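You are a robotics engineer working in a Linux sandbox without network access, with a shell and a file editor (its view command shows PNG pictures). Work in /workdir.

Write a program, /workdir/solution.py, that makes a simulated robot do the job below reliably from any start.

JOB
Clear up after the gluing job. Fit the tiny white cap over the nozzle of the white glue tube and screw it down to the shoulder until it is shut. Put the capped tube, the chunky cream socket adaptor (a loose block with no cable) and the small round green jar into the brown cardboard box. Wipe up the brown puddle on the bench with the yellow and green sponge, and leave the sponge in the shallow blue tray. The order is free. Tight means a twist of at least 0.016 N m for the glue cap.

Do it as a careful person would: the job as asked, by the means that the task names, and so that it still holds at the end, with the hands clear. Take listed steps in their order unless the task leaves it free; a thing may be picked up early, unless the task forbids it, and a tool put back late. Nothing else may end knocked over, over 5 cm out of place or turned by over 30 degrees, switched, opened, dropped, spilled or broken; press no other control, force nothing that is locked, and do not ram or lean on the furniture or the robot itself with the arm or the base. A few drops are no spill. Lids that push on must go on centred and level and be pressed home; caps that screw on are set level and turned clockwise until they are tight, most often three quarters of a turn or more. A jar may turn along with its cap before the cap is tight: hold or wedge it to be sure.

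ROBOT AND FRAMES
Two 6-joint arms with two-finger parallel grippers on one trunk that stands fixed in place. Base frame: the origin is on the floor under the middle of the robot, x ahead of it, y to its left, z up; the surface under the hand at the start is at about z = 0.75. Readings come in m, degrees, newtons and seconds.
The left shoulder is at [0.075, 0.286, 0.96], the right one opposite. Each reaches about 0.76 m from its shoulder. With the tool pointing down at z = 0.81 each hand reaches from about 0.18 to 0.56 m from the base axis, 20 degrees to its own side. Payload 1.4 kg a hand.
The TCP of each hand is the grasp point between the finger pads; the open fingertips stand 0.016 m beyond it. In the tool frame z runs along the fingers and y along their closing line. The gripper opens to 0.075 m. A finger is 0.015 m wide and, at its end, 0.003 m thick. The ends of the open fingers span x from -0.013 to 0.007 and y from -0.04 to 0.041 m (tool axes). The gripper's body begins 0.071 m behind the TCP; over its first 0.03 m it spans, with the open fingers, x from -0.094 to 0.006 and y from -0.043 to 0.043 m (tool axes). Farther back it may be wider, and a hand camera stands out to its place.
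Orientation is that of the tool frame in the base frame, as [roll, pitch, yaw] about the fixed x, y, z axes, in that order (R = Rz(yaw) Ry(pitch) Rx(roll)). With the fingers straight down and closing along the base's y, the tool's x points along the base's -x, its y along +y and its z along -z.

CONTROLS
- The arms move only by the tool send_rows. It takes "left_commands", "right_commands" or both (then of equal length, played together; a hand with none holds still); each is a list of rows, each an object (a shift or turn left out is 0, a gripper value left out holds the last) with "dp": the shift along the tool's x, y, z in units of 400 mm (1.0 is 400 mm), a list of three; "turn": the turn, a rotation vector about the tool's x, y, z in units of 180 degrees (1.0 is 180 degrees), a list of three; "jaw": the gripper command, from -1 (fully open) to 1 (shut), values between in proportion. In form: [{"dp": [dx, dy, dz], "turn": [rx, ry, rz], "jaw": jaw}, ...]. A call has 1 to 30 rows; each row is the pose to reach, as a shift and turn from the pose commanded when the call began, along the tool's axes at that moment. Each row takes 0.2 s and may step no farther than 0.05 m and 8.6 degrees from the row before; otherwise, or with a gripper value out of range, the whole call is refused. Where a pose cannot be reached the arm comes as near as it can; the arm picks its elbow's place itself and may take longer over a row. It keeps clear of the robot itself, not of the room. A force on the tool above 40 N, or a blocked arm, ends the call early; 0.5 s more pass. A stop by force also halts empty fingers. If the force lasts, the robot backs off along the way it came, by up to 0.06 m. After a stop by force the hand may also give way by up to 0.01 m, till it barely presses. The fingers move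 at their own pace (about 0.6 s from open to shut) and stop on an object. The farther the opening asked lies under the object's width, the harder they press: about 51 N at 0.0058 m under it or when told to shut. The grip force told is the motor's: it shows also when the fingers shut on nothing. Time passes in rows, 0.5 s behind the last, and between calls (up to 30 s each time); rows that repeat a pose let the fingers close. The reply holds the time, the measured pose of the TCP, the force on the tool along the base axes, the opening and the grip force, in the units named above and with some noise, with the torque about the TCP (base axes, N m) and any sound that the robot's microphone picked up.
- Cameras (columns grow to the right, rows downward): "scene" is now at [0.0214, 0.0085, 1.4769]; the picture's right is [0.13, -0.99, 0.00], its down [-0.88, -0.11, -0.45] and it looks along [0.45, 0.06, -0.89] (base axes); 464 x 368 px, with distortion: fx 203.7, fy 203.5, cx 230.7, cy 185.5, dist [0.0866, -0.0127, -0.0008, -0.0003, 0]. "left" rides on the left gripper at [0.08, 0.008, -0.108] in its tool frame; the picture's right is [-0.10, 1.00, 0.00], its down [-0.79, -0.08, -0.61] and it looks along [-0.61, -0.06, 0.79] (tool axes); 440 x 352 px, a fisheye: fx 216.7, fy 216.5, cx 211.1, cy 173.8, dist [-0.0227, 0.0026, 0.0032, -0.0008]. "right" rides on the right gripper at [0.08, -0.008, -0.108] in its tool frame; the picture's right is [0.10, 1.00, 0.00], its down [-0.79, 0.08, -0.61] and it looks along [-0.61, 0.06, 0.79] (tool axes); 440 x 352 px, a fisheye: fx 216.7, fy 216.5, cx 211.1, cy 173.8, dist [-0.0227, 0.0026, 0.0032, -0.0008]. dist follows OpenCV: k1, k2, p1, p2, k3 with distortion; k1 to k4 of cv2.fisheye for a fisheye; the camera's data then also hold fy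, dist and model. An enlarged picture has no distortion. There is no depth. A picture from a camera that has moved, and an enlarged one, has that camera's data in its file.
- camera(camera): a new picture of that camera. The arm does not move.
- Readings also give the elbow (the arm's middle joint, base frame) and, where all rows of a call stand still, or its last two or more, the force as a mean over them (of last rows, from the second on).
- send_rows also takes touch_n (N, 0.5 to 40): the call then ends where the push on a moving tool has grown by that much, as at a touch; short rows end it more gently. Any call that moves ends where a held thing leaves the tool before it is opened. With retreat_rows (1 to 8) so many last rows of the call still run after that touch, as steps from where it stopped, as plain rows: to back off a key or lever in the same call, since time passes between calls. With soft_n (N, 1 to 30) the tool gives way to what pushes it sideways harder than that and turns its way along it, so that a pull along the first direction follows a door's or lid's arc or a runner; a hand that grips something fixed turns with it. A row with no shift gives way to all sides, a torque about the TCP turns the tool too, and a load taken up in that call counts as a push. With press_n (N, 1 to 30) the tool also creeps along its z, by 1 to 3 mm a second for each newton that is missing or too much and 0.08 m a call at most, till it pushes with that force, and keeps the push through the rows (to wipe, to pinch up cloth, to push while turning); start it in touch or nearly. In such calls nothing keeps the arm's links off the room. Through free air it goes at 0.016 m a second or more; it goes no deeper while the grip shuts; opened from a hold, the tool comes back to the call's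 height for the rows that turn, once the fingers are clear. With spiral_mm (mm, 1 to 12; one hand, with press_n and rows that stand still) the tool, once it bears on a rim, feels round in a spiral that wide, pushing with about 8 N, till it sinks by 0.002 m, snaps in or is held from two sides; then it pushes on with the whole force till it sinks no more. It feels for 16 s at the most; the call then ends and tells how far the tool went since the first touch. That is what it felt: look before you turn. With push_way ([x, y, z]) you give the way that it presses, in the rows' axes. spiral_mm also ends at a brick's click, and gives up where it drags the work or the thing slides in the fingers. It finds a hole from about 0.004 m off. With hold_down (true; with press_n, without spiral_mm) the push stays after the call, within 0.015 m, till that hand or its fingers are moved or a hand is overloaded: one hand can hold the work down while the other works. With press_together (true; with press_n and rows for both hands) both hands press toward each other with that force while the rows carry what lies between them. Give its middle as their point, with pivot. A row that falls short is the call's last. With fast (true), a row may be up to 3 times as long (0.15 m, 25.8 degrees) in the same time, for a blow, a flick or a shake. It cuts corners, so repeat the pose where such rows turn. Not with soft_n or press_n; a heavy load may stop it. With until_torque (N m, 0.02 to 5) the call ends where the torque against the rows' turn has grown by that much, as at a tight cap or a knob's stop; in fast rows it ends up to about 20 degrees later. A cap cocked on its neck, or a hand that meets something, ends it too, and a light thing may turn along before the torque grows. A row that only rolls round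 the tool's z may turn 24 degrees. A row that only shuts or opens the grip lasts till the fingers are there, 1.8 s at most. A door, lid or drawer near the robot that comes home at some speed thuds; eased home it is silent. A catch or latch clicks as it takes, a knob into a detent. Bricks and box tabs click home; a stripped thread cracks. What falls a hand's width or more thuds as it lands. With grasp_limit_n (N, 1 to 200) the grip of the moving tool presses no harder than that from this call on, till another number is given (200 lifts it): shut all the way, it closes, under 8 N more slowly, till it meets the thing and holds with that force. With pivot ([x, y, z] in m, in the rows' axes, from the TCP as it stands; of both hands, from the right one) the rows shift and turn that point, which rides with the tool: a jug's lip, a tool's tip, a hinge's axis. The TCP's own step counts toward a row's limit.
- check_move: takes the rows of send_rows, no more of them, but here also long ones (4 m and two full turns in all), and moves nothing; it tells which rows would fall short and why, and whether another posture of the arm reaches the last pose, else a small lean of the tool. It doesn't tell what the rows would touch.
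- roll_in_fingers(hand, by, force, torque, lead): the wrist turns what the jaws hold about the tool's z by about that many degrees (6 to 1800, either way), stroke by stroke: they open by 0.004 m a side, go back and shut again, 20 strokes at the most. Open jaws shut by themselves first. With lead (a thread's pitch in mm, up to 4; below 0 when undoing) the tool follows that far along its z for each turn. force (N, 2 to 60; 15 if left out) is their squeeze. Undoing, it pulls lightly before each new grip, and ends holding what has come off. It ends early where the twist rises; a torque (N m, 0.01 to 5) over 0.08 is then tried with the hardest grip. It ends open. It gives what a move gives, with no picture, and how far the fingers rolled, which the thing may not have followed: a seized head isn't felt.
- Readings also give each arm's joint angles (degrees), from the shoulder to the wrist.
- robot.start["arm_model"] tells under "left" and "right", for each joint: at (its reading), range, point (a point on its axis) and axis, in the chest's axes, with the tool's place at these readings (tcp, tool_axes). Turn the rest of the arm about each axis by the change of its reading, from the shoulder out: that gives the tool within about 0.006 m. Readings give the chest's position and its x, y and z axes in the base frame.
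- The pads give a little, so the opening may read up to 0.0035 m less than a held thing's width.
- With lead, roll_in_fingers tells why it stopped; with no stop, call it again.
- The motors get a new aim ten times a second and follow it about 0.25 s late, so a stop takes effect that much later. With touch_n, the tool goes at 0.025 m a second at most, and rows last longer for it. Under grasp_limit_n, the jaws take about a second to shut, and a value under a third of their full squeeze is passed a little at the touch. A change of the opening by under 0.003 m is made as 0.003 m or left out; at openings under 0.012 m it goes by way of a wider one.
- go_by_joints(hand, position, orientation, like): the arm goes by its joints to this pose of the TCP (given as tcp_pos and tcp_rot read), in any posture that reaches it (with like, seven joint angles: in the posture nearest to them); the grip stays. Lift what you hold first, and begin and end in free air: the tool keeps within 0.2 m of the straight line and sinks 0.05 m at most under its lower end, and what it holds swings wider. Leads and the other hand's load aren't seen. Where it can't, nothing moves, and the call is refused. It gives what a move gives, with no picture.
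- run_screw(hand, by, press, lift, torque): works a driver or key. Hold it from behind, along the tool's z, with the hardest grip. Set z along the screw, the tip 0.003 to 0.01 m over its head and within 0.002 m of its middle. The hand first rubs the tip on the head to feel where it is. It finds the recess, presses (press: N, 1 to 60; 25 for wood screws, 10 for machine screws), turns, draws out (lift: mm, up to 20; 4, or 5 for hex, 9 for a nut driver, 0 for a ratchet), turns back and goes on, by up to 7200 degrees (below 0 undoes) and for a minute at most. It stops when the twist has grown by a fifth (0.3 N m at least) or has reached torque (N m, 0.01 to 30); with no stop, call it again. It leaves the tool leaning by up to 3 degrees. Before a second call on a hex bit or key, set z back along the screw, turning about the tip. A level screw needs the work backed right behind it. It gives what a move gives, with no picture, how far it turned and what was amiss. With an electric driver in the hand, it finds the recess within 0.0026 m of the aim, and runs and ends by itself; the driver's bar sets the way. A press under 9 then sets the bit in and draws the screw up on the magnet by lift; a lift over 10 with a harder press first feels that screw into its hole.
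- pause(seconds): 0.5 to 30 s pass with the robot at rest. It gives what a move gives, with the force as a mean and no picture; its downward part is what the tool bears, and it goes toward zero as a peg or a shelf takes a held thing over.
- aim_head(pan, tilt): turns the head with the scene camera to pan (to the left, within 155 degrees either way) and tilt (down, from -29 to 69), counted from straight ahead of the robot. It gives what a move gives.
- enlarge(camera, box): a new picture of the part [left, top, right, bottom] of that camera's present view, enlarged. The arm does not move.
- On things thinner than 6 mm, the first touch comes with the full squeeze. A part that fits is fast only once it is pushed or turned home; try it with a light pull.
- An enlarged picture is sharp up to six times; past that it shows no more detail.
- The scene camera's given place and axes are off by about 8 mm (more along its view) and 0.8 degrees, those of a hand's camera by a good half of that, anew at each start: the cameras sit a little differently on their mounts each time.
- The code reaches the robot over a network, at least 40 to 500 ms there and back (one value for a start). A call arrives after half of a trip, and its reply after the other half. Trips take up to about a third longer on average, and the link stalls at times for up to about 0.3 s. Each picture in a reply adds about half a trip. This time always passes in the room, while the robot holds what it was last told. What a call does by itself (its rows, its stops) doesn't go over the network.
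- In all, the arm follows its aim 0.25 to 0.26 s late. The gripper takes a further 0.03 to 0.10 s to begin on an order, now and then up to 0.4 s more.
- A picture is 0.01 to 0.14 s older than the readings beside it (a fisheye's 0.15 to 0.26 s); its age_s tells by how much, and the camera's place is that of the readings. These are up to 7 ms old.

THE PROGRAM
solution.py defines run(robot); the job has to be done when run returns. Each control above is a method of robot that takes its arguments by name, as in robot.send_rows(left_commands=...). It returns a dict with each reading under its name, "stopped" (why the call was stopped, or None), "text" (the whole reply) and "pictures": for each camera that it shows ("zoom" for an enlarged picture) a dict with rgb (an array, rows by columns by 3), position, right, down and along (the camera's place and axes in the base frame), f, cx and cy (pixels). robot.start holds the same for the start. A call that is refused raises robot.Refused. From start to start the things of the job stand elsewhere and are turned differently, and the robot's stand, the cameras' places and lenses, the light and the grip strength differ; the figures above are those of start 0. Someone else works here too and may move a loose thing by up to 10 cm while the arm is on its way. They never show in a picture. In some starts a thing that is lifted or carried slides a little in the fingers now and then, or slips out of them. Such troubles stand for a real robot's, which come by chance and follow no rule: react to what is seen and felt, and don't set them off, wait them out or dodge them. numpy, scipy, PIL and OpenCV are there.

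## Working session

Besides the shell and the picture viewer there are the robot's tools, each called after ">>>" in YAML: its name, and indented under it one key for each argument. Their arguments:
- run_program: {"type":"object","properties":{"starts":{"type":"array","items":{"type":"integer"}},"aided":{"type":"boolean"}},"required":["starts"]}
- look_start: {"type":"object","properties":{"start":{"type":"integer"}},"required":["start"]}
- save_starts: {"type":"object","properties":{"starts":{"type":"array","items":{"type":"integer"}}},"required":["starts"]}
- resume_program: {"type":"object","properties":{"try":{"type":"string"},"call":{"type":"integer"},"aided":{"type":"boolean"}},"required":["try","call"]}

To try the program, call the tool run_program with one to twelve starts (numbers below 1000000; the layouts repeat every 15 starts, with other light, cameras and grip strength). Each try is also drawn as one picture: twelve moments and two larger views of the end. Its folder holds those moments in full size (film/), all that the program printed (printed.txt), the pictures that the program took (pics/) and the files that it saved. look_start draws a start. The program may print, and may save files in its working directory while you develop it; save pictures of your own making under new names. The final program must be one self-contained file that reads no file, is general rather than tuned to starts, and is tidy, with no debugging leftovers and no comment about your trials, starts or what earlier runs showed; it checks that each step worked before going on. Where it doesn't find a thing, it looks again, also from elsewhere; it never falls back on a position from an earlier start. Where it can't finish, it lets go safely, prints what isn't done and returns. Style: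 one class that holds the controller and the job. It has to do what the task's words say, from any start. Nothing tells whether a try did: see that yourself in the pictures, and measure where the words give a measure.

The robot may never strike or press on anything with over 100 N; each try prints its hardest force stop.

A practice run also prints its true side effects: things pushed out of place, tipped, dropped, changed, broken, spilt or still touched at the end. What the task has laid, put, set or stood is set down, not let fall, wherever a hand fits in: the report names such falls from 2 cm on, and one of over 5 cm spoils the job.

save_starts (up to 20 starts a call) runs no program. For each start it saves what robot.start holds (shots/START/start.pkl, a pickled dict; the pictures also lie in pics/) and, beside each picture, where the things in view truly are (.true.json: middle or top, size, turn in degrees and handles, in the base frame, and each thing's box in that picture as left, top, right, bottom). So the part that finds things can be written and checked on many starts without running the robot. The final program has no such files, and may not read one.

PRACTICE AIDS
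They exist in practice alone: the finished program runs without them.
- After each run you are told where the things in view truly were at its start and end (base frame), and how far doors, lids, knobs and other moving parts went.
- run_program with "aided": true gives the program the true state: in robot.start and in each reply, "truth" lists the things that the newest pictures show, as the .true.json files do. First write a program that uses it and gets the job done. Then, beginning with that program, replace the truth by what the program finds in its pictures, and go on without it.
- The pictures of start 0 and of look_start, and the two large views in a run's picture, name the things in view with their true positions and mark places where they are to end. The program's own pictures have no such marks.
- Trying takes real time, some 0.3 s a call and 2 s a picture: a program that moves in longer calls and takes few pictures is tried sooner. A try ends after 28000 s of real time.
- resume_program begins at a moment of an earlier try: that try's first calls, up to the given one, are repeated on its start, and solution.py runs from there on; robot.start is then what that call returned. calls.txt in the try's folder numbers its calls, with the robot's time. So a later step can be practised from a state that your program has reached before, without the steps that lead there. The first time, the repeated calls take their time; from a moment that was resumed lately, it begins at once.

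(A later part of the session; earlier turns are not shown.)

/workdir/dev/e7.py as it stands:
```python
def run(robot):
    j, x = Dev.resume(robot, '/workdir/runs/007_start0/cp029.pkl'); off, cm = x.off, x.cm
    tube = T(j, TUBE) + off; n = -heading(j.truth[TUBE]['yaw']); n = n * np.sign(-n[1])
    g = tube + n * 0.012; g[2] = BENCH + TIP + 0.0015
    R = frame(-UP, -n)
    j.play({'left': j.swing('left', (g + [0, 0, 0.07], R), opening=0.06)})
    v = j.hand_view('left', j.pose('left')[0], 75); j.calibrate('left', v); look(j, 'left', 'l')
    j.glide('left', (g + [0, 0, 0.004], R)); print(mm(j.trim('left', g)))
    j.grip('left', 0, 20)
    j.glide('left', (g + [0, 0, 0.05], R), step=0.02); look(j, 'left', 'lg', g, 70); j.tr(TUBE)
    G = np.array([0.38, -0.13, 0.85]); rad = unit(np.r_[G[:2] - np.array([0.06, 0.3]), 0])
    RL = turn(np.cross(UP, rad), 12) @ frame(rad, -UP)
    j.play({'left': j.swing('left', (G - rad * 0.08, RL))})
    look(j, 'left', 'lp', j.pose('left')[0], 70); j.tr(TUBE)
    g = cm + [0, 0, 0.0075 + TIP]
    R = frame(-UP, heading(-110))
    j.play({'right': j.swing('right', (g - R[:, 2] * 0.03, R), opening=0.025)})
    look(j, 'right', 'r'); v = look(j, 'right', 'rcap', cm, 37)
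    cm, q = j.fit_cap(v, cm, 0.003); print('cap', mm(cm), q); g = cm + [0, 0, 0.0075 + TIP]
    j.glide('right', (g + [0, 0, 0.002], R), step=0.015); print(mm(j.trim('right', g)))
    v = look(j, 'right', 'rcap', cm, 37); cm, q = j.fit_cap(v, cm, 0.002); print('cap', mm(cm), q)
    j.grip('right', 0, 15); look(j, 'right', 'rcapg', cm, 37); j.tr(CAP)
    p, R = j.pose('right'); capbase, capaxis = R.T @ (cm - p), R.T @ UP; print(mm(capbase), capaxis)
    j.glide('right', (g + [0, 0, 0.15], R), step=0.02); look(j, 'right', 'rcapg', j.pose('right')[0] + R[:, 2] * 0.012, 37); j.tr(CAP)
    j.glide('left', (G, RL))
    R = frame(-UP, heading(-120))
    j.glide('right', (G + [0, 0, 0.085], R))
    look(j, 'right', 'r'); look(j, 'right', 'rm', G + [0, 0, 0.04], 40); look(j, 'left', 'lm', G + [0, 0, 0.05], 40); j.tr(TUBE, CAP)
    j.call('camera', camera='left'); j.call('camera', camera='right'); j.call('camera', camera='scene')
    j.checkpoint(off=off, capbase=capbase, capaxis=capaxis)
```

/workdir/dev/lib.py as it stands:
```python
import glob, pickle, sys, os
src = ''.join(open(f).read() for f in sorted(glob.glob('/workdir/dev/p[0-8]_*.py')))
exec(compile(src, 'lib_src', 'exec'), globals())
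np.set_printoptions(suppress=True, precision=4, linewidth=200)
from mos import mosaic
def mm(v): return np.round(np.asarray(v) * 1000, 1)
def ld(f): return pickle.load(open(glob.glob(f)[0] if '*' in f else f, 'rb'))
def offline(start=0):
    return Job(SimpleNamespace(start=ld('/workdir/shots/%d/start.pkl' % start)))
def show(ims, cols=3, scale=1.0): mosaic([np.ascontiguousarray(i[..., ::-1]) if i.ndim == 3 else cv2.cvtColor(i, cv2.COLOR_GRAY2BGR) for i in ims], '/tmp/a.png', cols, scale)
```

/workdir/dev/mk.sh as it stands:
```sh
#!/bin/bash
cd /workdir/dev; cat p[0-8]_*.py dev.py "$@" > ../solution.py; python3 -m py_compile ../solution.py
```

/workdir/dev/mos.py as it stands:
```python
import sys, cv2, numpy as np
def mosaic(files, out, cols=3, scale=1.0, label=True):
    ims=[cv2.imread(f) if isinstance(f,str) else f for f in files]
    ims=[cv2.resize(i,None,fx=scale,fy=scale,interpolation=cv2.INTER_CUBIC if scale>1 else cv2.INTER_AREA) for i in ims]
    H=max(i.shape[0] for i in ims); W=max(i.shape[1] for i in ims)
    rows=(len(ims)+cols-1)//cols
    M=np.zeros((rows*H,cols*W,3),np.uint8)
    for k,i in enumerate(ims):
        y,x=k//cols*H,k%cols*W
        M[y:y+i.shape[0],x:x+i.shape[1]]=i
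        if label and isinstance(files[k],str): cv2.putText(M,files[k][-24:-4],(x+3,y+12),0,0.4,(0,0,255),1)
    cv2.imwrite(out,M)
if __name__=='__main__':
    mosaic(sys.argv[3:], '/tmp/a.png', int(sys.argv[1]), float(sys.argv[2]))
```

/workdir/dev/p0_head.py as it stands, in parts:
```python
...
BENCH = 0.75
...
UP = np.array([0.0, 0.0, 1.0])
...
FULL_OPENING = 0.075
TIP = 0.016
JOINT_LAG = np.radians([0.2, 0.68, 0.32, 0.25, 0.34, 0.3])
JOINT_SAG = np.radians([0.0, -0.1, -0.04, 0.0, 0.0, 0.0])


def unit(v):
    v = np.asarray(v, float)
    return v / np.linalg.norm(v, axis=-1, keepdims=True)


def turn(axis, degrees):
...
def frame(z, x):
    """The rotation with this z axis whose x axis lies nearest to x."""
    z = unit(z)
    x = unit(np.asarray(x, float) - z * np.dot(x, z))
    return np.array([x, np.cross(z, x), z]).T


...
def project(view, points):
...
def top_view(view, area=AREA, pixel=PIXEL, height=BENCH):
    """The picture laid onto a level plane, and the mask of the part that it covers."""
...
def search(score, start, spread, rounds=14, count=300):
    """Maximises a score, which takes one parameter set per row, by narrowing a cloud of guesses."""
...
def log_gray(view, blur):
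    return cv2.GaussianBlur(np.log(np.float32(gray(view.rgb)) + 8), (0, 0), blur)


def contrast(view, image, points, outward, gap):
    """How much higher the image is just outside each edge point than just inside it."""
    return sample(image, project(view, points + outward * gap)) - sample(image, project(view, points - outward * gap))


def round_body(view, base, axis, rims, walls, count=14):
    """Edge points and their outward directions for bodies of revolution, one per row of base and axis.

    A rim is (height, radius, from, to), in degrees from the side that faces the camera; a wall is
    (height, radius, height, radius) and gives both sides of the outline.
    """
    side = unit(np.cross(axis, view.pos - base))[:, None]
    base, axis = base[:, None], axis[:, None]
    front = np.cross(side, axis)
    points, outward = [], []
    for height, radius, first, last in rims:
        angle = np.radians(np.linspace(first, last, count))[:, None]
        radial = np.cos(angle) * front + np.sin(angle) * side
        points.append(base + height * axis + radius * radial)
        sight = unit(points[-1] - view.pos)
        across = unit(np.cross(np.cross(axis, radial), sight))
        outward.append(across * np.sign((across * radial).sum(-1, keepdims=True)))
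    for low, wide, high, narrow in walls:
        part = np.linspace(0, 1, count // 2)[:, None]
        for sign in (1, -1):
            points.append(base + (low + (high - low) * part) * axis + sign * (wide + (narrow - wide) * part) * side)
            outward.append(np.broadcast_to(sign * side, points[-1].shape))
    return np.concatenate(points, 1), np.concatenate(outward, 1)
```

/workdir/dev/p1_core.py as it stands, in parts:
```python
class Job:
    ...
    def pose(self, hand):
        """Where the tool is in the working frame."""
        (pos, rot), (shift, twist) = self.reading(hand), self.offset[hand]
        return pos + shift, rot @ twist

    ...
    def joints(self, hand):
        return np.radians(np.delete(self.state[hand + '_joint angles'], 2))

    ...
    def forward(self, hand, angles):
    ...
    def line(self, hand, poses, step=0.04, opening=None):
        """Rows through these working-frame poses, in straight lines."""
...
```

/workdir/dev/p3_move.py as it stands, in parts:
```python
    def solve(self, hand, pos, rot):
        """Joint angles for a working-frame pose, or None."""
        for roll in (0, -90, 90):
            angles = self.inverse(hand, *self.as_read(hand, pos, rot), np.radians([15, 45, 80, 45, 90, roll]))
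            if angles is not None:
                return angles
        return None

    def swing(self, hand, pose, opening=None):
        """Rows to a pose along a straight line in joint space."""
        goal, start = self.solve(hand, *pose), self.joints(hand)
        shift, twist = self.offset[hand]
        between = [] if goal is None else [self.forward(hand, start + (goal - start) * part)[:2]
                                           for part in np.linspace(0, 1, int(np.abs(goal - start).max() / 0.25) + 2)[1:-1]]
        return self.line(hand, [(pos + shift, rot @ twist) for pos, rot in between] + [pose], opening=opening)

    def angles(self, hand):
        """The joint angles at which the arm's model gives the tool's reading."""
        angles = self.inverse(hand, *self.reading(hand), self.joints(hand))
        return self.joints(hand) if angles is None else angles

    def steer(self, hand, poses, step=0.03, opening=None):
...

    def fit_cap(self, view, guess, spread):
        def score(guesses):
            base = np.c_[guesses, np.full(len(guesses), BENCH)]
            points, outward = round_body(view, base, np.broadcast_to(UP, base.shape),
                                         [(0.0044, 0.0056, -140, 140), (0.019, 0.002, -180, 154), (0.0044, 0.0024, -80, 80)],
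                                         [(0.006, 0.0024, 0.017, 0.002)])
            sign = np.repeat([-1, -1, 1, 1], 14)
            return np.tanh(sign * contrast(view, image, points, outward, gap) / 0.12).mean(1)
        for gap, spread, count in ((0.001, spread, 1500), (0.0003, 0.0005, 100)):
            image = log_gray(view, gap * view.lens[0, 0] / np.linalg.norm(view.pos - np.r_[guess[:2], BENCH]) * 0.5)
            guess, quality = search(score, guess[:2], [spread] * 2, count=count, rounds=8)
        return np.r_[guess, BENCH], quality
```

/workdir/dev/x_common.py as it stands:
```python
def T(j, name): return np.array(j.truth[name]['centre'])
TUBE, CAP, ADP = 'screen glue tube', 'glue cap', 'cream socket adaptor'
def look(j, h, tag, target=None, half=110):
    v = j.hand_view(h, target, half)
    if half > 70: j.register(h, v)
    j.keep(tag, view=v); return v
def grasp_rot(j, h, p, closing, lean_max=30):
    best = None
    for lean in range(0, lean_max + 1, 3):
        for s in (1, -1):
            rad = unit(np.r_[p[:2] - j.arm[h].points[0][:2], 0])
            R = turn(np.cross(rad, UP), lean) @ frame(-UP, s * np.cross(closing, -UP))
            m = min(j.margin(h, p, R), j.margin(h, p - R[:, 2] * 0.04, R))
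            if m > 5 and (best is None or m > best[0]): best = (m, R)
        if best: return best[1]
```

>>> resume_program:
  try: "007_start0"
  call: 29
  aided: true

```text
start 0: the program ran to its end; ended at 76 s after 32 calls; force stops 0; side effects: glue is still touched; glue/cap is still touched; sponge was laid on the spill, not wiped over it; picture: runs/009_start0/film.png
truly, at the start (base frame, m): screen glue tube middle [0.5, -0.058, 0.796], turned 89.0 degrees; box for repaired phones middle [0.429, 0.378, 0.78], turned 37.0 degrees; cream socket adaptor middle [0.5, -0.064, 0.769], turned 90.0 degrees; flux jar middle [0.52, 0.07, 0.762], turned 90.0 degrees; sponge middle [0.402, -0.338, 0.766]; parts tray top [0.52, -0.29, 0.751], turned 88.0 degrees; green flux lid middle [0.52, 0.07, 0.771], turned 90.0 degrees; parts tray middle [0.52, -0.29, 0.759], turned 90.0 degrees; yellow screwdriver middle [0.613, -0.178, 0.756], turned 87.0 degrees; hot air heat knob middle [0.569, -0.402, 0.808], turned to -0.0 degrees (shut -120.0, open 120.0); hot air station flex middle [0.613, -0.032, 0.757]; red screwdriver middle [0.636, -0.188, 0.756], turned 98.0 degrees; hot air station plug middle [0.61, 0.2, 0.783], turned 90.0 degrees; hot air switch middle [0.574, -0.445, 0.807], turned to 12.0 degrees (shut 12.0, open -12.0)
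truly, at the end (base frame, m): screen glue tube middle [0.393, -0.13, 0.82], turned 130.0 degrees; box for repaired phones middle [0.429, 0.378, 0.78], turned 37.0 degrees; cream socket adaptor middle [0.51, -0.064, 0.769], turned 91.0 degrees; sponge middle [0.402, -0.338, 0.766]; parts tray top [0.52, -0.29, 0.751], turned 88.0 degrees; glue cap middle [0.386, -0.129, 0.92], turned 85.0 degrees; parts tray middle [0.52, -0.29, 0.759], turned 90.0 degrees; green flux lid middle [0.52, 0.07, 0.771], turned 90.0 degrees; yellow screwdriver middle [0.613, -0.178, 0.756], turned 87.0 degrees; hot air station flex middle [0.613, -0.032, 0.757]; red screwdriver middle [0.636, -0.188, 0.756], turned 98.0 degrees; grey phone battery middle [0.645, 0.05, 0.753], turned 172.0 degrees; hot air heat knob middle [0.569, -0.402, 0.808], turned to -0.0 degrees (shut -120.0, open 120.0); board brush middle [0.725, -0.17, 0.758], turned 94.0 degrees; blue phone battery middle [0.705, 0.025, 0.753], turned -160.0 degrees; hot air handpiece middle [0.684, -0.338, 0.795], turned -180.0 degrees
truly, parts that move: hot air heat knob turns from -120 (shut) to 120 (open) degrees: -0 at the start, -0 to -0 on the way, -0 at the end; hot air switch turns from 12 (shut) to -12 (open) degrees: 12 at the start, 12 to 12 on the way, 12 at the end
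6] w 0.06 0.0  
  fingers left [ 0.2 -3.  -2.1] 0.8600530624389648
  reg left 156 [ 2.4  5.5 -4.1] [2.24 3.15 0.42]
#33 44s send_rows l at [397.8 -11.9 772.1] err [ 3.8 -1.3  6.3] F [1.5, -2.4, 0.6] w 0.06 0.1  
#34 45s send_rows l at [398.2 -11.2 768.6] err [ 0.7 -1.3  5.3] F [0.1, 0.9, 1.6] w 0.06 0.1  
#35 46s send_rows l at [397.1 -11.4 768.8] err [ 0.9 -0.  -0.6] F [-0.6, -0.4, 0.0] w 0.06 0.1  
[ 0.1  0.3 -1.3]
#36 49s send_rows l at [396.6 -11.  768.5] err [ 0.4  0.4 -0.9] F [0.1, 0.5, 0.0] w 0.031 19.1  {'grasp_limit_n': 20}
#37 50s send_rows l at [396.7  -9.5 814.9] err [ -2.7   3.1 -10.2] F [4.0, -4.1, -3.4] w 0.031 20.2  
  truth screen glue tube [0.398, 0.005, 0.804] yaw 93.0 tilt 82 [0.784, 0.823]
#39 55s send_rows l at [331.  -62.8 837.2] err [ -1.3   3.  -12.8] F [1.8, -2.9, -3.5] w 0.0309 19.6  
  truth screen glue tube [0.344, -0.064, 0.813] yaw 130.0 tilt 63 [0.777, 0.848]
#41 58s send_rows r at [ 496.4 -176.9  806.5] err [-0.2 -2.8  3. ] F [-8.2, -3.4, -0.4] w 0.0251 0.1  
  reg right 158 [-0.3 -3.9 -0.3] [ 0.17  2.47 -3.18]
cap [ 496.4 -174.2  750. ] 0.6244220360732278
#44 61s send_rows r at [ 496.3 -175.   776.4] err [ 1.2 -0.2  6. ] F [-2.6, -0.7, 1.2] w 0.0251 0.0  
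#45 62s send_rows r at [ 496.9 -173.8  775.1] err [ 1.4 -0.3  6.1] F [-2.1, -1.1, 1.2] w 0.0251 0.0  
#46 63s send_rows r at [ 496.7 -175.   773.5] err [1.1 0.6 4.1] F [0.3, 1.0, 0.4] w 0.0251 0.2  
#47 64s send_rows r at [ 496.  -173.   773.2] err [-0.5  0.1 -0.9] F [-6.9, -2.3, 1.1] w 0.0251 0.1  
#48 65s send_rows r at [ 496.1 -174.5  773.7] err [-1.1  0.5 -0.8] F [-4.0, -1.3, -0.5] w 0.0251 0.1  
[ 0.3  0.3 -0.2]
cap [ 496.7 -175.5  750. ] 0.39455418982713925
#50 68s send_rows r at [ 497.2 -175.1  773.8] err [ 0.  -0.1 -0.7] F [-0.5, 0.8, -0.5] w 0.0067 37.0  {'grasp_limit_n': 15}
  truth glue cap [0.5, -0.17, 0.76] yaw 90.0 tilt 0 [0.75, 0.769]
[ 0.5  0.3 23.8] [ 0.0031 -0.004  -1.    ]
#52 70s send_rows r at [ 495.9 -175.9  924.8] err [-0.2 -1.8  4.2] F [-8.5, -3.7, -2.4] w 0.0067 36.9  
  truth glue cap [0.499, -0.17, 0.911] yaw 90.0 tilt 0 [0.901, 0.921]
#54 72s send_rows l at [ 379.1 -128.   844.9] err [-1.9  1.9 -1. ] F [-2.4, 4.7, 3.3] w 0.0309 19.1  
#55 74s send_rows r at [ 381.  -131.6  935.2] err [ 1.3 -2.2 -3.3] F [5.5, 2.2, 1.8] w 0.0062 35.3  
  reg right 330 [ 1.2 -5.2 -0.9] [ 0.93  2.42 -3.31]
  truth screen glue tube [0.393, -0.13, 0.82] yaw 130.0 tilt 61 [0.784, 0.856]
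  truth glue cap [0.386, -0.129, 0.92] yaw 85.0 tilt 1 [0.91, 0.93]
checkpoint 61
```

```bash
cd /workdir/dev; cat > t3.py <<'E'
from lib import *
r='/workdir/runs/009_start0/'
fs=sorted(glob.glob(r+'k*.pkl')); print([f[-14:] for f in fs])
ims=[ld(f)['view'].rgb for f in fs if any(t in f for t in ('_lg','_lp','_rm','_lm'))]
ims+=[cv2.imread(f)[...,::-1] for f in sorted(glob.glob(r+'pics/*_left.png'))[-1:]+sorted(glob.glob(r+'pics/*_scene.png'))[-1:]]
show(ims,3,0.85)
E
python3 t3.py
```

```text
['rt0/k032_l.pkl', 't0/k038_lg.pkl', 't0/k040_lp.pkl', 'rt0/k042_r.pkl', '/k043_rcap.pkl', '/k049_rcap.pkl', 'k051_rcapg.pkl', 'k053_rcapg.pkl', 'rt0/k056_r.pkl', 't0/k057_rm.pkl', 't0/k058_lm.pkl']
```

View /tmp/a.png

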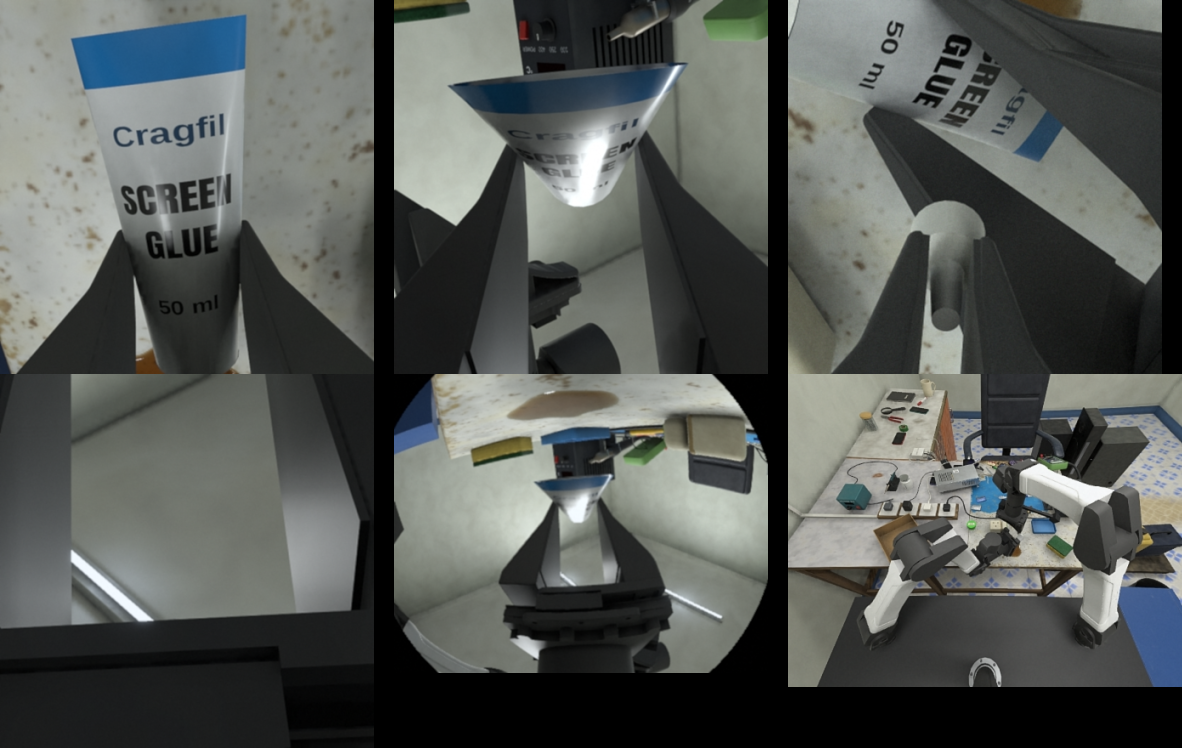

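```bash
cd /workdir/dev; cat > t3.py <<'E'
from lib import *
j=offline(0)
r='/workdir/runs/009_start0/'
a=ld(r+'k038*'); b=ld(r+'k040*')
qa=np.radians(np.delete(a['state']['left_joint angles'],2)); qb=np.radians(np.delete(b['state']['left_joint angles'],2))
for t in np.linspace(0,1,9):
    p,R,_,_=j.forward('left',qa+(qb-qa)*t); print(mm(p), mm(p+R@[0.063,0,0.012]))
E
python3 t3.py
```

```text
[393.8 -14.8 818.5] [390.6  47.4 803.4]
[400.6 -37.4 793.3] [395.3  22.3 770.4]
[403.3 -56.7 775.4] [396.7  -1.1 744.1]
[401.7 -72.1 765.4] [394.6 -22.1 725.8]
[395.6 -82.8 763.7] [389.  -40.1 716.3]
[385.1 -88.3 770.6] [379.6 -54.4 716.4]
[370.3 -88.  786. ] [366.5 -64.2 726.5]
[351.4 -81.5 809.7] [349.4 -68.9 746.8]
[328.6 -68.3 841.3] [328.5 -67.6 777.1]
```

```bash
cd /workdir/dev; python3 - <<'E'
s=open('p3_move.py').read()
old=s[s.index("    def swing"):s.index("    def angles")]
new='''    def swing(self, hand, pose, opening=None):
        """Rows to a pose along a straight line in joint space, but never under the straight line in space."""
        goal, start = self.solve(hand, *pose), self.joints(hand)
        (shift, twist), height, between = self.offset[hand], self.pose(hand)[0][2], []
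        if goal is not None:
            for part in np.linspace(0, 1, int(np.abs(goal - start).max() / 0.25) + 2)[1:-1]:
                pos, rot = self.forward(hand, start + (goal - start) * part)[:2]
                pos = pos + shift
                pos[2] = max(pos[2], height + (pose[0][2] - height) * part)
                between.append((pos, rot @ twist))
        return self.line(hand, between + [pose], opening=opening)

'''
open('p3_move.py','w').write(s.replace(old,new))
s=open('e7.py').read()
s=s.replace("n * 0.012","n * 0.018").replace("(g + [0, 0, 0.05], R), step=0.02); look(j, 'left', 'lg'","(g + [0, 0, 0.08], R), step=0.02); look(j, 'left', 'lg'").replace("G = np.array([0.38, -0.13, 0.85])","G = np.array([0.38, -0.13, 0.855])").replace("G + [0, 0, 0.085]","G + [0, 0, 0.075]")
open('e7.py','w').write(s)
E
./mk.sh x_common.py e7.py
```

```text
(no output)
```

>>> resume_program:
  try: "007_start0"
  call: 29
  aided: true

```text
start 0: the program ran to its end; ended at 74 s after 31 calls; force stops 0; side effects: glue is still touched; glue/cap is still touched; sponge was laid on the spill, not wiped over it; picture: runs/010_start0/film.png
truly, at the start (base frame, m): screen glue tube middle [0.5, -0.058, 0.796], turned 89.0 degrees; box for repaired phones middle [0.429, 0.378, 0.78], turned 37.0 degrees; cream socket adaptor middle [0.5, -0.064, 0.769], turned 90.0 degrees; flux jar middle [0.52, 0.07, 0.762], turned 90.0 degrees; sponge middle [0.402, -0.338, 0.766]; parts tray top [0.52, -0.29, 0.751], turned 88.0 degrees; green flux lid middle [0.52, 0.07, 0.771], turned 90.0 degrees; parts tray middle [0.52, -0.29, 0.759], turned 90.0 degrees; yellow screwdriver middle [0.613, -0.178, 0.756], turned 87.0 degrees; hot air heat knob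 middle [0.569, -0.402, 0.808], turned to -0.0 degrees (shut -120.0, open 120.0); hot air station flex middle [0.613, -0.032, 0.757]; red screwdriver middle [0.636, -0.188, 0.756], turned 98.0 degrees; hot air station plug middle [0.61, 0.2, 0.783], turned 90.0 degrees; hot air switch middle [0.574, -0.445, 0.807], turned to 12.0 degrees (shut 12.0, open -12.0)
truly, at the end (base frame, m): screen glue tube middle [0.392, -0.127, 0.819], turned 129.0 degrees; box for repaired phones middle [0.429, 0.378, 0.78], turned 37.0 degrees; cream socket adaptor middle [0.51, -0.064, 0.769], turned 91.0 degrees; sponge middle [0.402, -0.338, 0.766]; parts tray top [0.52, -0.29, 0.751], turned 88.0 degrees; glue cap middle [0.383, -0.128, 0.917], turned 81.0 degrees; parts tray middle [0.52, -0.29, 0.759], turned 90.0 degrees; green flux lid middle [0.52, 0.07, 0.771], turned 90.0 degrees; yellow screwdriver middle [0.613, -0.178, 0.756], turned 87.0 degrees; hot air station flex middle [0.613, -0.032, 0.757]; red screwdriver middle [0.636, -0.188, 0.756], turned 98.0 degrees; grey phone battery middle [0.645, 0.05, 0.753], turned 172.0 degrees; hot air heat knob middle [0.569, -0.402, 0.808], turned to -0.0 degrees (shut -120.0, open 120.0); board brush middle [0.725, -0.17, 0.758], turned 94.0 degrees; blue phone battery middle [0.705, 0.025, 0.753], turned -160.0 degrees; hot air handpiece middle [0.684, -0.338, 0.795], turned -180.0 degrees
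truly, parts that move: hot air heat knob turns from -120 (shut) to 120 (open) degrees: -0 at the start, -0 to -0 on the way, -0 at the end; hot air switch turns from 12 (shut) to -12 (open) degrees: 12 at the start, 12 to 12 on the way, 12 at the end
#30 42s send_rows l at [396.7 -17.  839.8] err [-0.8  0.1  2.3] F [-7.7, 8.3, -0.3] w 0.06 0.0  
  fingers left [ 0.2 -3.  -2.1] 0.8558951020240784
  reg left 165 [ 2.1  5.2 -4. ] [2.16 3.17 0.47]
#33 44s send_rows l at [396.2 -16.1 767.3] err [2.2 0.9 1.5] F [-2.5, 1.9, 0.4] w 0.06 0.1  
#34 45s send_rows l at [399.5 -18.5 769. ] err [ 0.1 -0.9  0.8] F [4.7, -3.9, -0.4] w 0.06 0.1  
#35 46s send_rows l at [397.6 -16.3 767.8] err [ 1.1  1.1 -2.1] F [4.0, -5.4, -1.0] w 0.06 0.1  
#36 47s send_rows l at [397.6 -16.7 767.8] err [-0.3  2.3 -0.6] F [0.8, 0.6, -0.2] w 0.06 0.0  
[-0.  -0.4 -0.3]
#37 50s send_rows l at [397.5 -18.2 766.6] err [-0.4  0.8 -1.8] F [0.3, -0.5, -0.6] w 0.0299 18.6  {'grasp_limit_n': 20}
#38 52s send_rows l at [398.1 -17.3 841.8] err [ -1.4   1.  -13.5] F [-0.3, -0.3, -2.6] w 0.0299 18.7  
  truth screen glue tube [0.4, 0.004, 0.833] yaw 86.0 tilt 83 [0.813, 0.852]
#40 56s send_rows l at [332.9 -64.4 853.1] err [ 0.6  1.4 -1.9] F [1.5, -0.5, -0.5] w 0.0299 18.2  
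  truth screen glue tube [0.345, -0.063, 0.823] yaw 129.0 tilt 7 [0.77, 0.875]
#42 59s send_rows r at [ 498.4 -175.7  807. ] err [ 1.8 -1.6  3.5] F [-9.1, -4.0, 0.6] w 0.0251 0.0  
  reg right 180 [-0.4 -4.1 -0.2] [ 0.27  2.45 -3.11]
cap [ 496.4 -174.2  750. ] 0.6072641180309081
#45 61s send_rows r at [ 496.1 -174.5  777.9] err [1.6 1.1 7.9] F [-0.1, 0.3, 1.1] w 0.0251 0.1  
#46 62s send_rows r at [ 495.2 -174.   774.2] err [-0.3 -0.5  5.2] F [-9.8, -3.1, 1.8] w 0.0251 0.2  
#47 63s send_rows r at [ 496.7 -174.3  775. ] err [-1.6  0.3 -0.2] F [1.9, 0.9, -0.1] w 0.0251 0.1  
[-0.3  0.1 -1.5]
cap [ 497.1 -174.8  750. ] 0.40276120042495644
#49 66s send_rows r at [ 497.6 -175.   774.4] err [-0.7 -0.4 -0.8] F [-1.0, -0.5, -0.4] w 0.0066 37.1  {'grasp_limit_n': 15}
  truth glue cap [0.5, -0.17, 0.76] yaw 90.0 tilt 2 [0.75, 0.77]
[-0.   0.7 24.4] [ 0.001  -0.0041 -1.    ]
#51 69s send_rows r at [ 495.8 -175.7  925.1] err [-0.3 -1.7  4.5] F [-6.1, -2.5, -1.8] w 0.0066 36.6  
  truth glue cap [0.499, -0.171, 0.911] yaw 90.0 tilt 2 [0.901, 0.921]
#53 70s send_rows l at [ 380.3 -127.9  851. ] err [-0.7  2.1  0.1] F [-1.6, 2.9, 3.1] w 0.0299 18.4  
#54 72s send_rows r at [ 378.6 -130.2  931.7] err [-1.1 -0.9 -1.8] F [7.4, 3.5, 1.8] w 0.0066 36.6  
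  reg right 395 [ 1.4 -5.7 -1.1] [ 0.86  2.46 -3.31]
  truth screen glue tube [0.392, -0.127, 0.819] yaw 129.0 tilt 6 [0.767, 0.872]
  truth glue cap [0.383, -0.128, 0.917] yaw 81.0 tilt 2 [0.907, 0.927]
checkpoint 60
```

```bash
cd /workdir/dev; cat > t3.py <<'E'
from lib import *
r='/workdir/runs/010_start0/'
fs=sorted(glob.glob(r+'k*.pkl')); print([f[-14:] for f in fs])
ims=[ld(f)['view'].rgb for f in fs if any(t in f for t in ('_lg','_lp','_rm','_lm'))]
ims+=[cv2.imread(f)[...,::-1] for f in sorted(glob.glob(r+'pics/*_left.png'))[-1:]+sorted(glob.glob(r+'pics/*_scene.png'))[-1:]]
show(ims,3,0.85)
E
python3 t3.py
```

```text
['rt0/k032_l.pkl', 't0/k039_lg.pkl', 't0/k041_lp.pkl', 'rt0/k043_r.pkl', '/k044_rcap.pkl', '/k048_rcap.pkl', 'k050_rcapg.pkl', 'k052_rcapg.pkl', 'rt0/k055_r.pkl', 't0/k056_rm.pkl', 't0/k057_lm.pkl']
```

View /tmp/a.png

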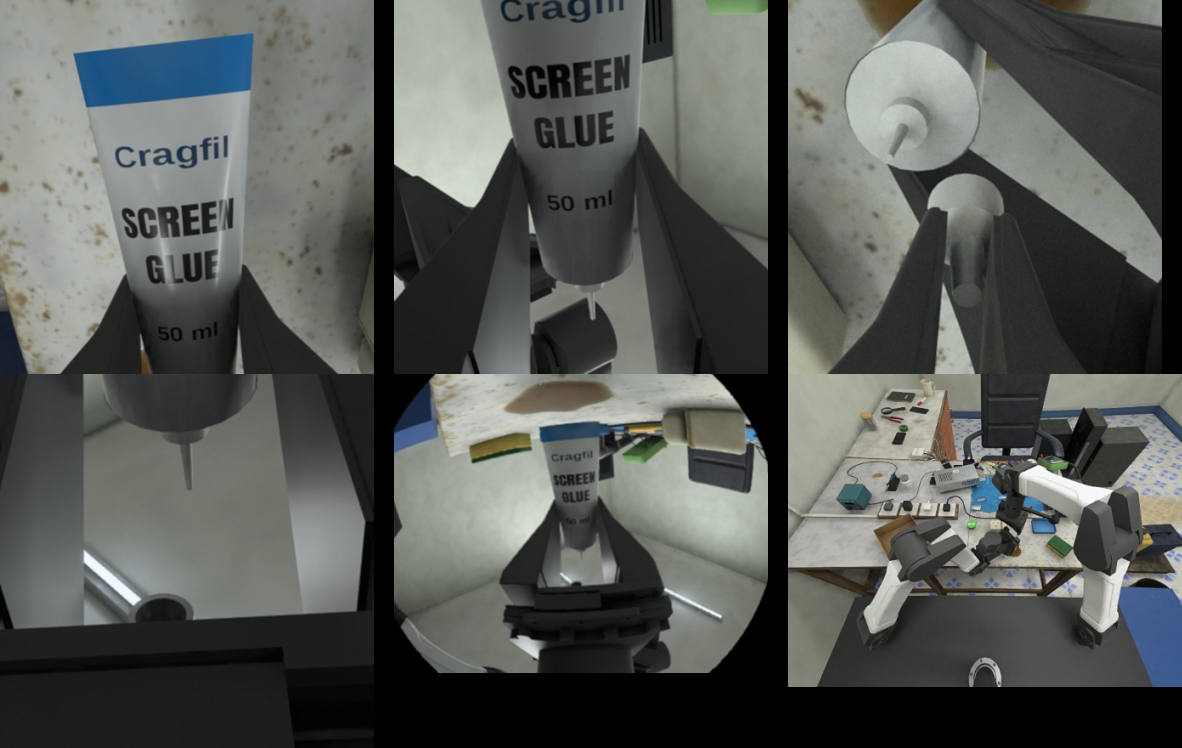

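```bash
cd /workdir/dev; cat > t3.py <<'E'
from lib import *
r='/workdir/runs/010_start0/'
a=ld(r+'k056*')['view']; b=ld(r+'k057*')['view']
print(a.lens,b.lens)
def en(i,lo,hi): return np.uint8(np.clip((i.astype(float)-lo)/(hi-lo),0,1)*255)
show([en(a.rgb[0:360,20:300],40,230),en(b.rgb[0:360,80:360],20,170)],2,2.5)
E
python3 t3.py
```

```text
[[1130.2    0.   231.9]
 [   0.  1130.2  396.1]
 [   0.     0.     1. ]] [[1054.3    0.   171. ]
 [   0.  1054.3  -93.9]
 [   0.     0.     1. ]]
```

View /tmp/a.png

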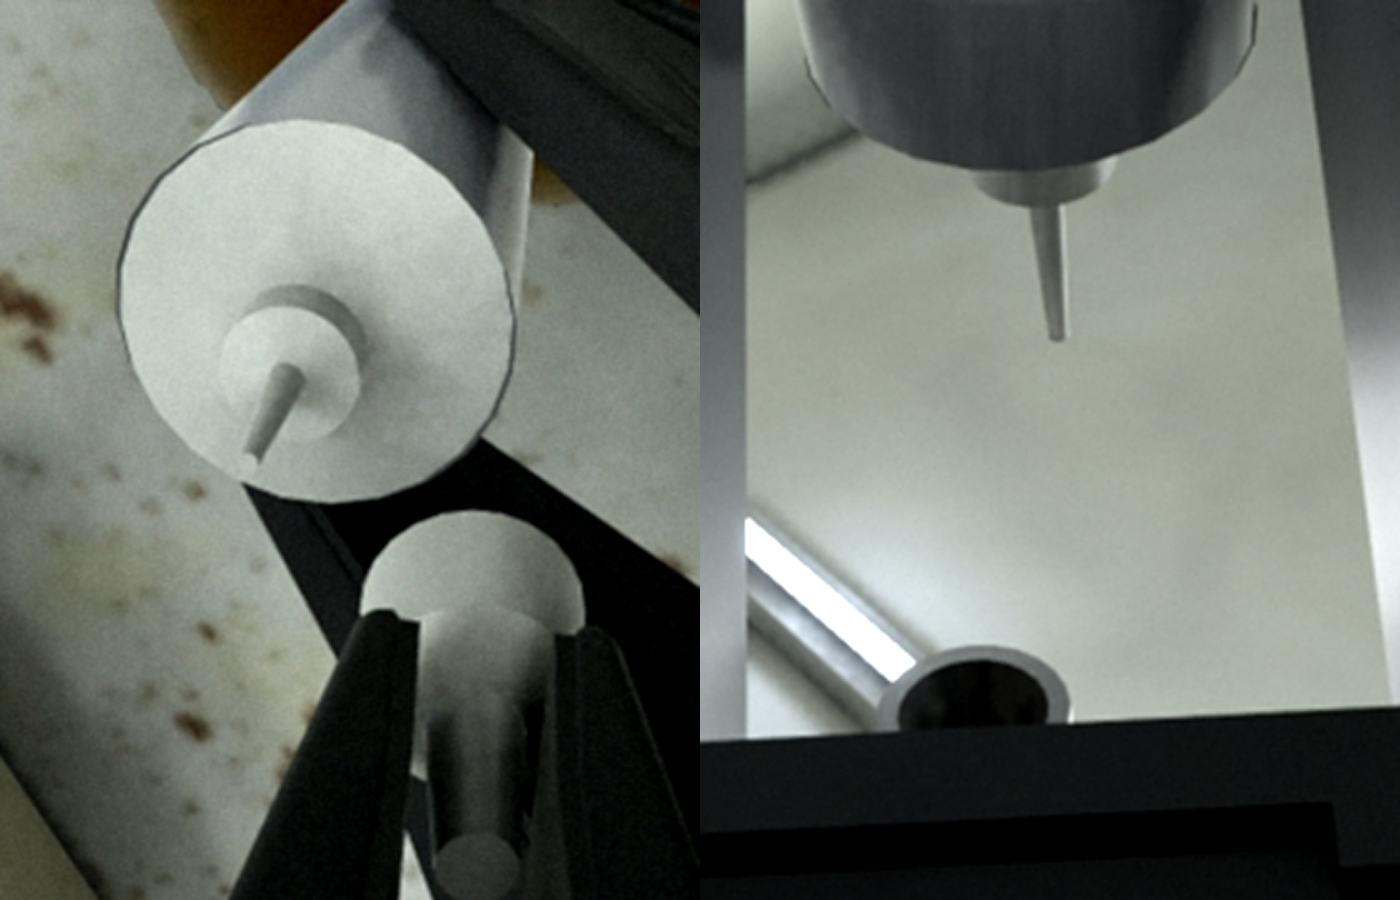

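```bash
cd /workdir/dev; cat > t3.py <<'E'
from lib import *
r='/workdir/runs/010_start0/'
A=ld(r+'k056*'); a=A['view']; b=ld(r+'k057*')['view']
# hand-picked points (in the 2.5x display)
def pa(p): return np.array(p,float)/2.5+[20,0]-0.3
def pb(p): return (np.array(p,float)-[700,0])/2.5+[80,0]-0.3
rimA=pa([(118,290),(135,212),(190,150),(290,119),(400,143),(480,215),(514,325),(490,425),(430,482),(340,503),(250,486),(165,420),(128,350)])
neckA=pa([(288,306),(330,320),(358,365),(345,415),(310,441),(218,370),(240,322)])
baseA=pa([(295,284),(340,300),(366,345),(255,297)])
tipA=pa([(250,463)])
rimB=pb([(808,62),(860,128),(940,160),(1020,170),(1120,155),(1200,115),(1250,55)])
neckB=pb([(975,180),(1000,199),(1045,205),(1090,195),(1114,172)])
tipB=pb([(1059,336)])
def dist(view,pts,base,axis,h,r):
    F=frame(axis,[1,0,0]); t=np.linspace(0,2*np.pi,1440)
    c=project(view,base+axis*h+r*(np.cos(t)[:,None]*F[:,0]+np.sin(t)[:,None]*F[:,1]))
    cen=project(view,base+axis*h)
    d=np.linalg.norm(pts[:,None]-c[None],axis=2); k=d.argmin(1)
    return np.linalg.norm(pts-cen,axis=1)-np.linalg.norm(c[k]-cen,axis=1)
def res(x):
    ba,aa=x[:3],unit([x[3],x[4],1]); bb,ab=x[5:8],unit([x[8],x[9],1]); h1,h2,h3,rn=x[10:]
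    return np.r_[dist(a,rimA,ba,aa,0,.013),dist(a,neckA,ba,aa,h2,rn),dist(a,baseA,ba,aa,h1,rn),project(a,ba+aa*h3)-tipA[0],
       dist(b,rimB,bb,ab,0,.013),dist(b,neckB,bb,ab,h2,rn),project(b,bb+ab*h3)-tipB[0],(aa-ab)*20]
x0=np.r_[0.39,-0.135,0.85,0,0,0.39,-0.135,0.85,0,0,0.005,0.009,0.022,0.0044]
s=optimize.least_squares(res,x0,x_scale=0.001,diff_step=None)
print(mm(s.x[:3]),s.x[3:5],mm(s.x[5:8]),s.x[8:10],mm(s.x[10:]),np.abs(s.fun).max().round(2))
# lying tube from above
for f in ('/workdir/runs/006_start0/k022*','/workdir/runs/006_start0/k027*'):
    d=ld(f); print(d['truth']['screen glue tube'])
v=ld('/workdir/runs/006_start0/k022*')['view']
c=np.array([0.398,-0.002])
im,_=top_view(v,(c[0]-0.03,c[0]+0.03,c[1]-0.065,c[1]+0.065),0.0001,0.763)
v=ld('/workdir/runs/006_start0/k027*')['view']
im2,_=top_view(v,(c[0]-0.03,c[0]+0.03,c[1]-0.065,c[1]+0.065),0.0001,0.763)
for i in (im,im2):
  for k in range(0,1300,100): cv2.line(i,(k,0),(k,20),(255,0,0),1)
show([im,im2],1,0.8)
E
python3 t3.py
```

```text
[ 391.2 -136.8  864.2] [ 0.0635 -0.0954] [ 386.  -134.9  876.2] [ 0.0355 -0.056 ] [ 5.9  9.4 23.1  4.4] 1.24
{'name': 'screen glue tube', 'centre': [0.401, 0.003, 0.758], 'size': [0.026, 0.039, 0.102], 'yaw': 94.0, 'tilt': 82, 'foot_top_z': [0.739, 0.778]}
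{'name': 'screen glue tube', 'centre': [0.401, 0.003, 0.758], 'size': [0.026, 0.039, 0.102], 'yaw': 94.0, 'tilt': 82, 'foot_top_z': [0.739, 0.778]}
```

View /tmp/a.png

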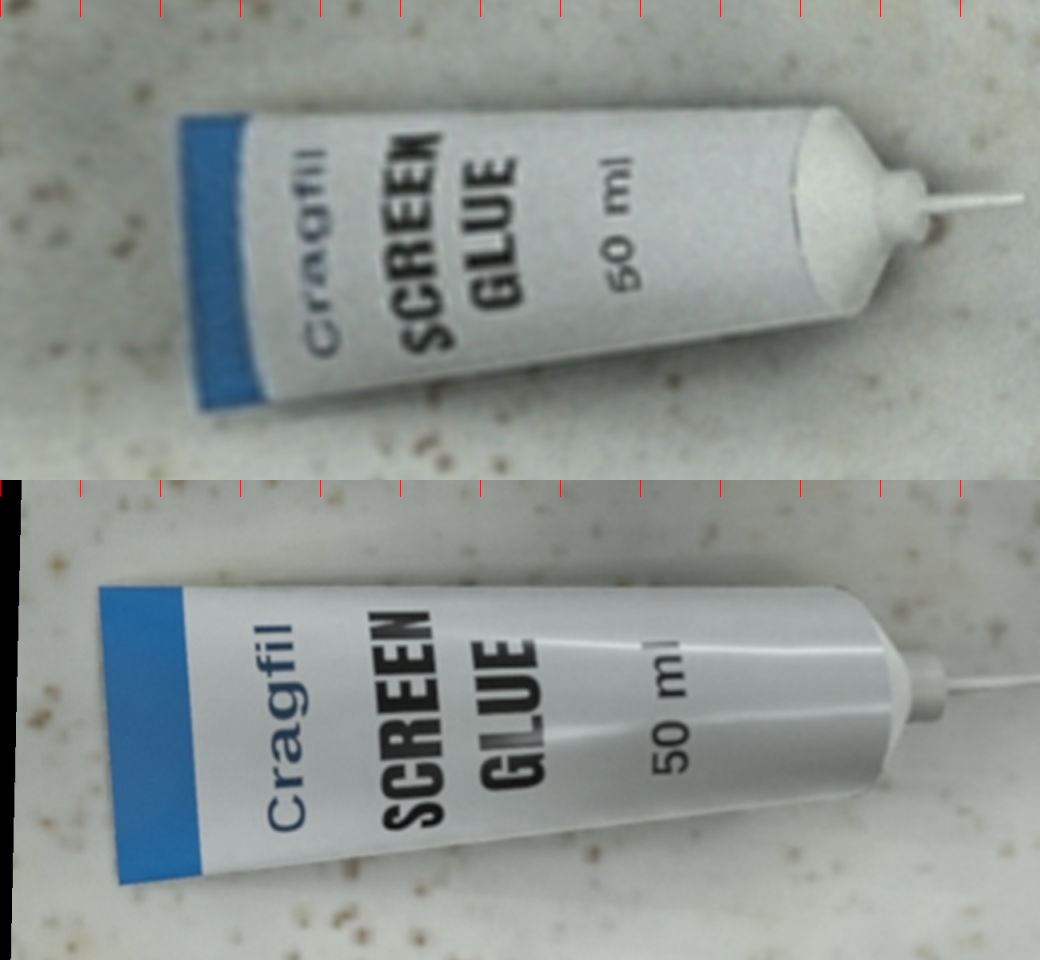

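```bash
cd /workdir/dev; python3 - <<'E'
s=open('p0_head.py').read()
i=s.index("def round_body")
s=s[:i]+'''def round_body(view, base, axis, shape, count=16):
    """Edge points, their outward directions and their signs for bodies of revolution, one per row of base and axis.

    A shape lists its edges in millimetres. A rim is (height, radius, from, to), in degrees from the side that faces
    the camera; a wall is (height, radius, height, radius) and gives both sides of the outline. The sign is 1 where
    the outside is the brighter, -1 where it is the darker and 0 where it may be either.
    """
    side = unit(np.cross(axis, view.pos - base))[:, None]
    base, axis = base[:, None], axis[:, None]
    front = np.cross(side, axis)
    points, outward, signs = [], [], []
    for kind, sign, *sizes in shape:
        if kind == 'rim':
            angle = np.radians(np.linspace(sizes[2], sizes[3], count))[:, None]
            radial = np.cos(angle) * front + np.sin(angle) * side
            points.append(base + (sizes[0] * axis + sizes[1] * radial) / 1000)
            across = unit(np.cross(np.cross(axis, radial), points[-1] - view.pos))
            outward.append(across * np.sign((across * radial).sum(-1, keepdims=True)))
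        else:
            profile = np.tile(np.linspace(sizes[:2], sizes[2:], count // 2), (2, 1)) / 1000
            outward.append(np.repeat([1, -1], count // 2)[:, None] * side)
            points.append(base + profile[:, :1] * axis + profile[:, 1:] * outward[-1])
        signs += [sign] * count
    return np.concatenate(points, 1), np.concatenate(outward, 1), np.array(signs)


def edge_match(view, image, points, outward, signs, gap, scale=0.12):
    step = np.tanh(contrast(view, image, points, outward, gap) / scale)
    return np.where(signs, signs * step, np.abs(step) * 1.3 - 0.3).mean(-1)


def fit_round(view, shape, base, axis, spread, tilt, gaps=(0.001, 0.0003), scale=0.12):
    """Lays a body of revolution onto the picture, near a guess. Returns its base, its axis and the match, up to 1.

    The spread is the guess's uncertainty along the base axes, or a matrix whose rows are its main directions.
    """
    reach = spread if np.ndim(spread) == 2 else np.diag(np.broadcast_to(spread, 3))
    lean = frame(axis, view.rot[:, 0])[:, :2].T * np.radians(tilt)
    change, width, count = np.zeros(5), 1.0, 1500

    def score(changes):
        edges = round_body(view, base + changes[:, :3] @ reach, unit(axis + changes[:, 3:] @ lean), shape)
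        return edge_match(view, image, *edges, gap, scale) - 0.004 * (changes ** 2).sum(1)

    for gap in gaps:
        image = log_gray(view, 0.5 * gap * view.lens[0, 0] / np.linalg.norm(view.pos - base))
        narrow = np.minimum(width / np.maximum(np.linalg.norm(reach, axis=1), 1e-9), 1)
        change, quality = search(score, change, np.r_[narrow, [1.0 if width == 1 else 0.5] * 2], 10, count)
        width, count = gap, 300
    return base + change[:3] @ reach, unit(axis + change[3:] @ lean), quality
'''
s=s.replace("TIP = 0.016\n","""TIP = 0.016
NECK_TOP, NEEDLE_TIP = 0.0094, 0.0231
SHOULDER = [('rim', -1, 0, 12.8, -175, -15), ('rim', -1, 0, 12.8, 5, 165)]
NOZZLE_ABOVE = SHOULDER + [('rim', 1, 5.9, 4.4, -70, 70), ('rim', -1, 9.4, 4.4, -80, 80), ('wall', 1, 12, 1.15, 22, 0.75)]
NOZZLE_BELOW = [('rim', 0, 0, 13, -80, 80), ('rim', 0, 9.4, 4.4, -80, 80), ('wall', 0, 16, 1.0, 22.5, 0.72),
                ('rim', 0, 23.1, 0.7, -50, 50), ('wall', 0, -8, 13.4, -1, 13)]
CAP_STANDING = [('rim', -1, 4.4, 5.6, -140, 140), ('rim', -1, 19, 2.0, -180, 154), ('rim', 1, 4.4, 2.4, -80, 80),
                ('wall', 1, 6, 2.4, 17, 2.0)]
CAP_MOUTH = [('rim', 1, 0, 4.5, -180, -10), ('rim', 1, 0, 4.5, 0, 170), ('rim', 0, 0, 5.6, -180, 158)]
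""")
open('p0_head.py','w').write(s)
s=open('p3_move.py').read()
s=s[:s.index("    def fit_cap")]+'''    def fit_cap(self, view, guess, spread):
        base, _, quality = fit_round(view, CAP_STANDING, np.r_[guess[:2], BENCH], UP, (spread, spread, 0), 0)
        return base, quality
'''
open('p3_move.py','w').write(s)
E
cat >> lib.py <<'E'
def draw(view, shape, base, axis, k=2, im=None):
    im = cv2.resize(view.rgb, None, fx=k, fy=k, interpolation=cv2.INTER_CUBIC) if im is None else im
    p, o, s = round_body(view, np.array([base]), np.array([axis]), shape)
    for u, sg in zip(project(view, p[0]), s): cv2.circle(im, tuple(np.int32(np.round((u + 0.5) * k - 0.5))), 1, {1: (255, 0, 0), -1: (0, 0, 255), 0: (0, 200, 0)}[sg], -1)
    return im
E
cat > t3.py <<'E'
from lib import *
import time
r='/workdir/runs/010_start0/'
A=ld(r+'k056*'); a=A['view']; b=ld(r+'k057*')['view']
rng=np.random.default_rng(0)
for k in range(6):
    t=time.time()
    g=np.array([0.391,-0.137,0.864])+rng.normal(0,0.005,3)
    p,ax,q0=fit_round(a,SHOULDER,g,UP,0.008,0,(0.002,0.0007))
    p,ax,q=fit_round(a,NOZZLE_ABOVE,p,UP,0.002,7,(0.0008,0.0003))
    g=np.array([0.386,-0.135,0.876])+rng.normal(0,0.002,3)
    p2,ax2,q2=fit_round(b,NOZZLE_BELOW,g,UP,0.003,5,(0.001,0.0005,0.0003))
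    print(mm(p),ax,round(q0,2),round(q,2),mm(p2),ax2,round(q2,2),time.time()-t)
p3,ax3,q3=fit_round(b,CAP_MOUTH,np.array([0.379,-0.13,0.917]),UP,0.004,3)
print(mm(p3),ax3,q3)
show([draw(a,NOZZLE_ABOVE,p,ax)[:700],draw(b,CAP_MOUTH,p3,ax3,im=draw(b,NOZZLE_BELOW,p2,ax2))[:700]],2,0.8)
E
python3 t3.py
```

```text
[ 391.8 -136.   862. ] [ 0.0427 -0.0979  0.9943] 0.94 0.92 [ 389.5 -140.2  880.7] [ 0.0261 -0.0443  0.9987] 0.87 0.6607034206390381
[ 391.9 -136.   861.8] [ 0.0428 -0.0967  0.9944] 0.94 0.92 [ 389.  -139.5  880.1] [ 0.0284 -0.0513  0.9983] 0.86 0.6650390625
[ 391.9 -136.   861.9] [ 0.0425 -0.0968  0.9944] 0.94 0.92 [ 389.1 -139.5  880.1] [ 0.0276 -0.0499  0.9984] 0.86 0.6611859798431396
[ 391.9 -136.   861.8] [ 0.0426 -0.0974  0.9943] 0.95 0.92 [ 389.6 -140.3  880.8] [ 0.0268 -0.0456  0.9986] 0.88 0.6749887466430664
[ 391.9 -136.   861.9] [ 0.0429 -0.0966  0.9944] 0.95 0.92 [ 389.1 -139.6  880.2] [ 0.026  -0.0489  0.9985] 0.86 0.6816036701202393
[ 391.8 -136.   862.1] [ 0.0427 -0.0968  0.9944] 0.94 0.92 [ 389.2 -139.7  880.3] [ 0.0286 -0.0514  0.9983] 0.87 0.6384530067443848
[ 375.9 -133.5  919.8] [-0.142   0.1606  0.9768] 0.7177589416595902
```

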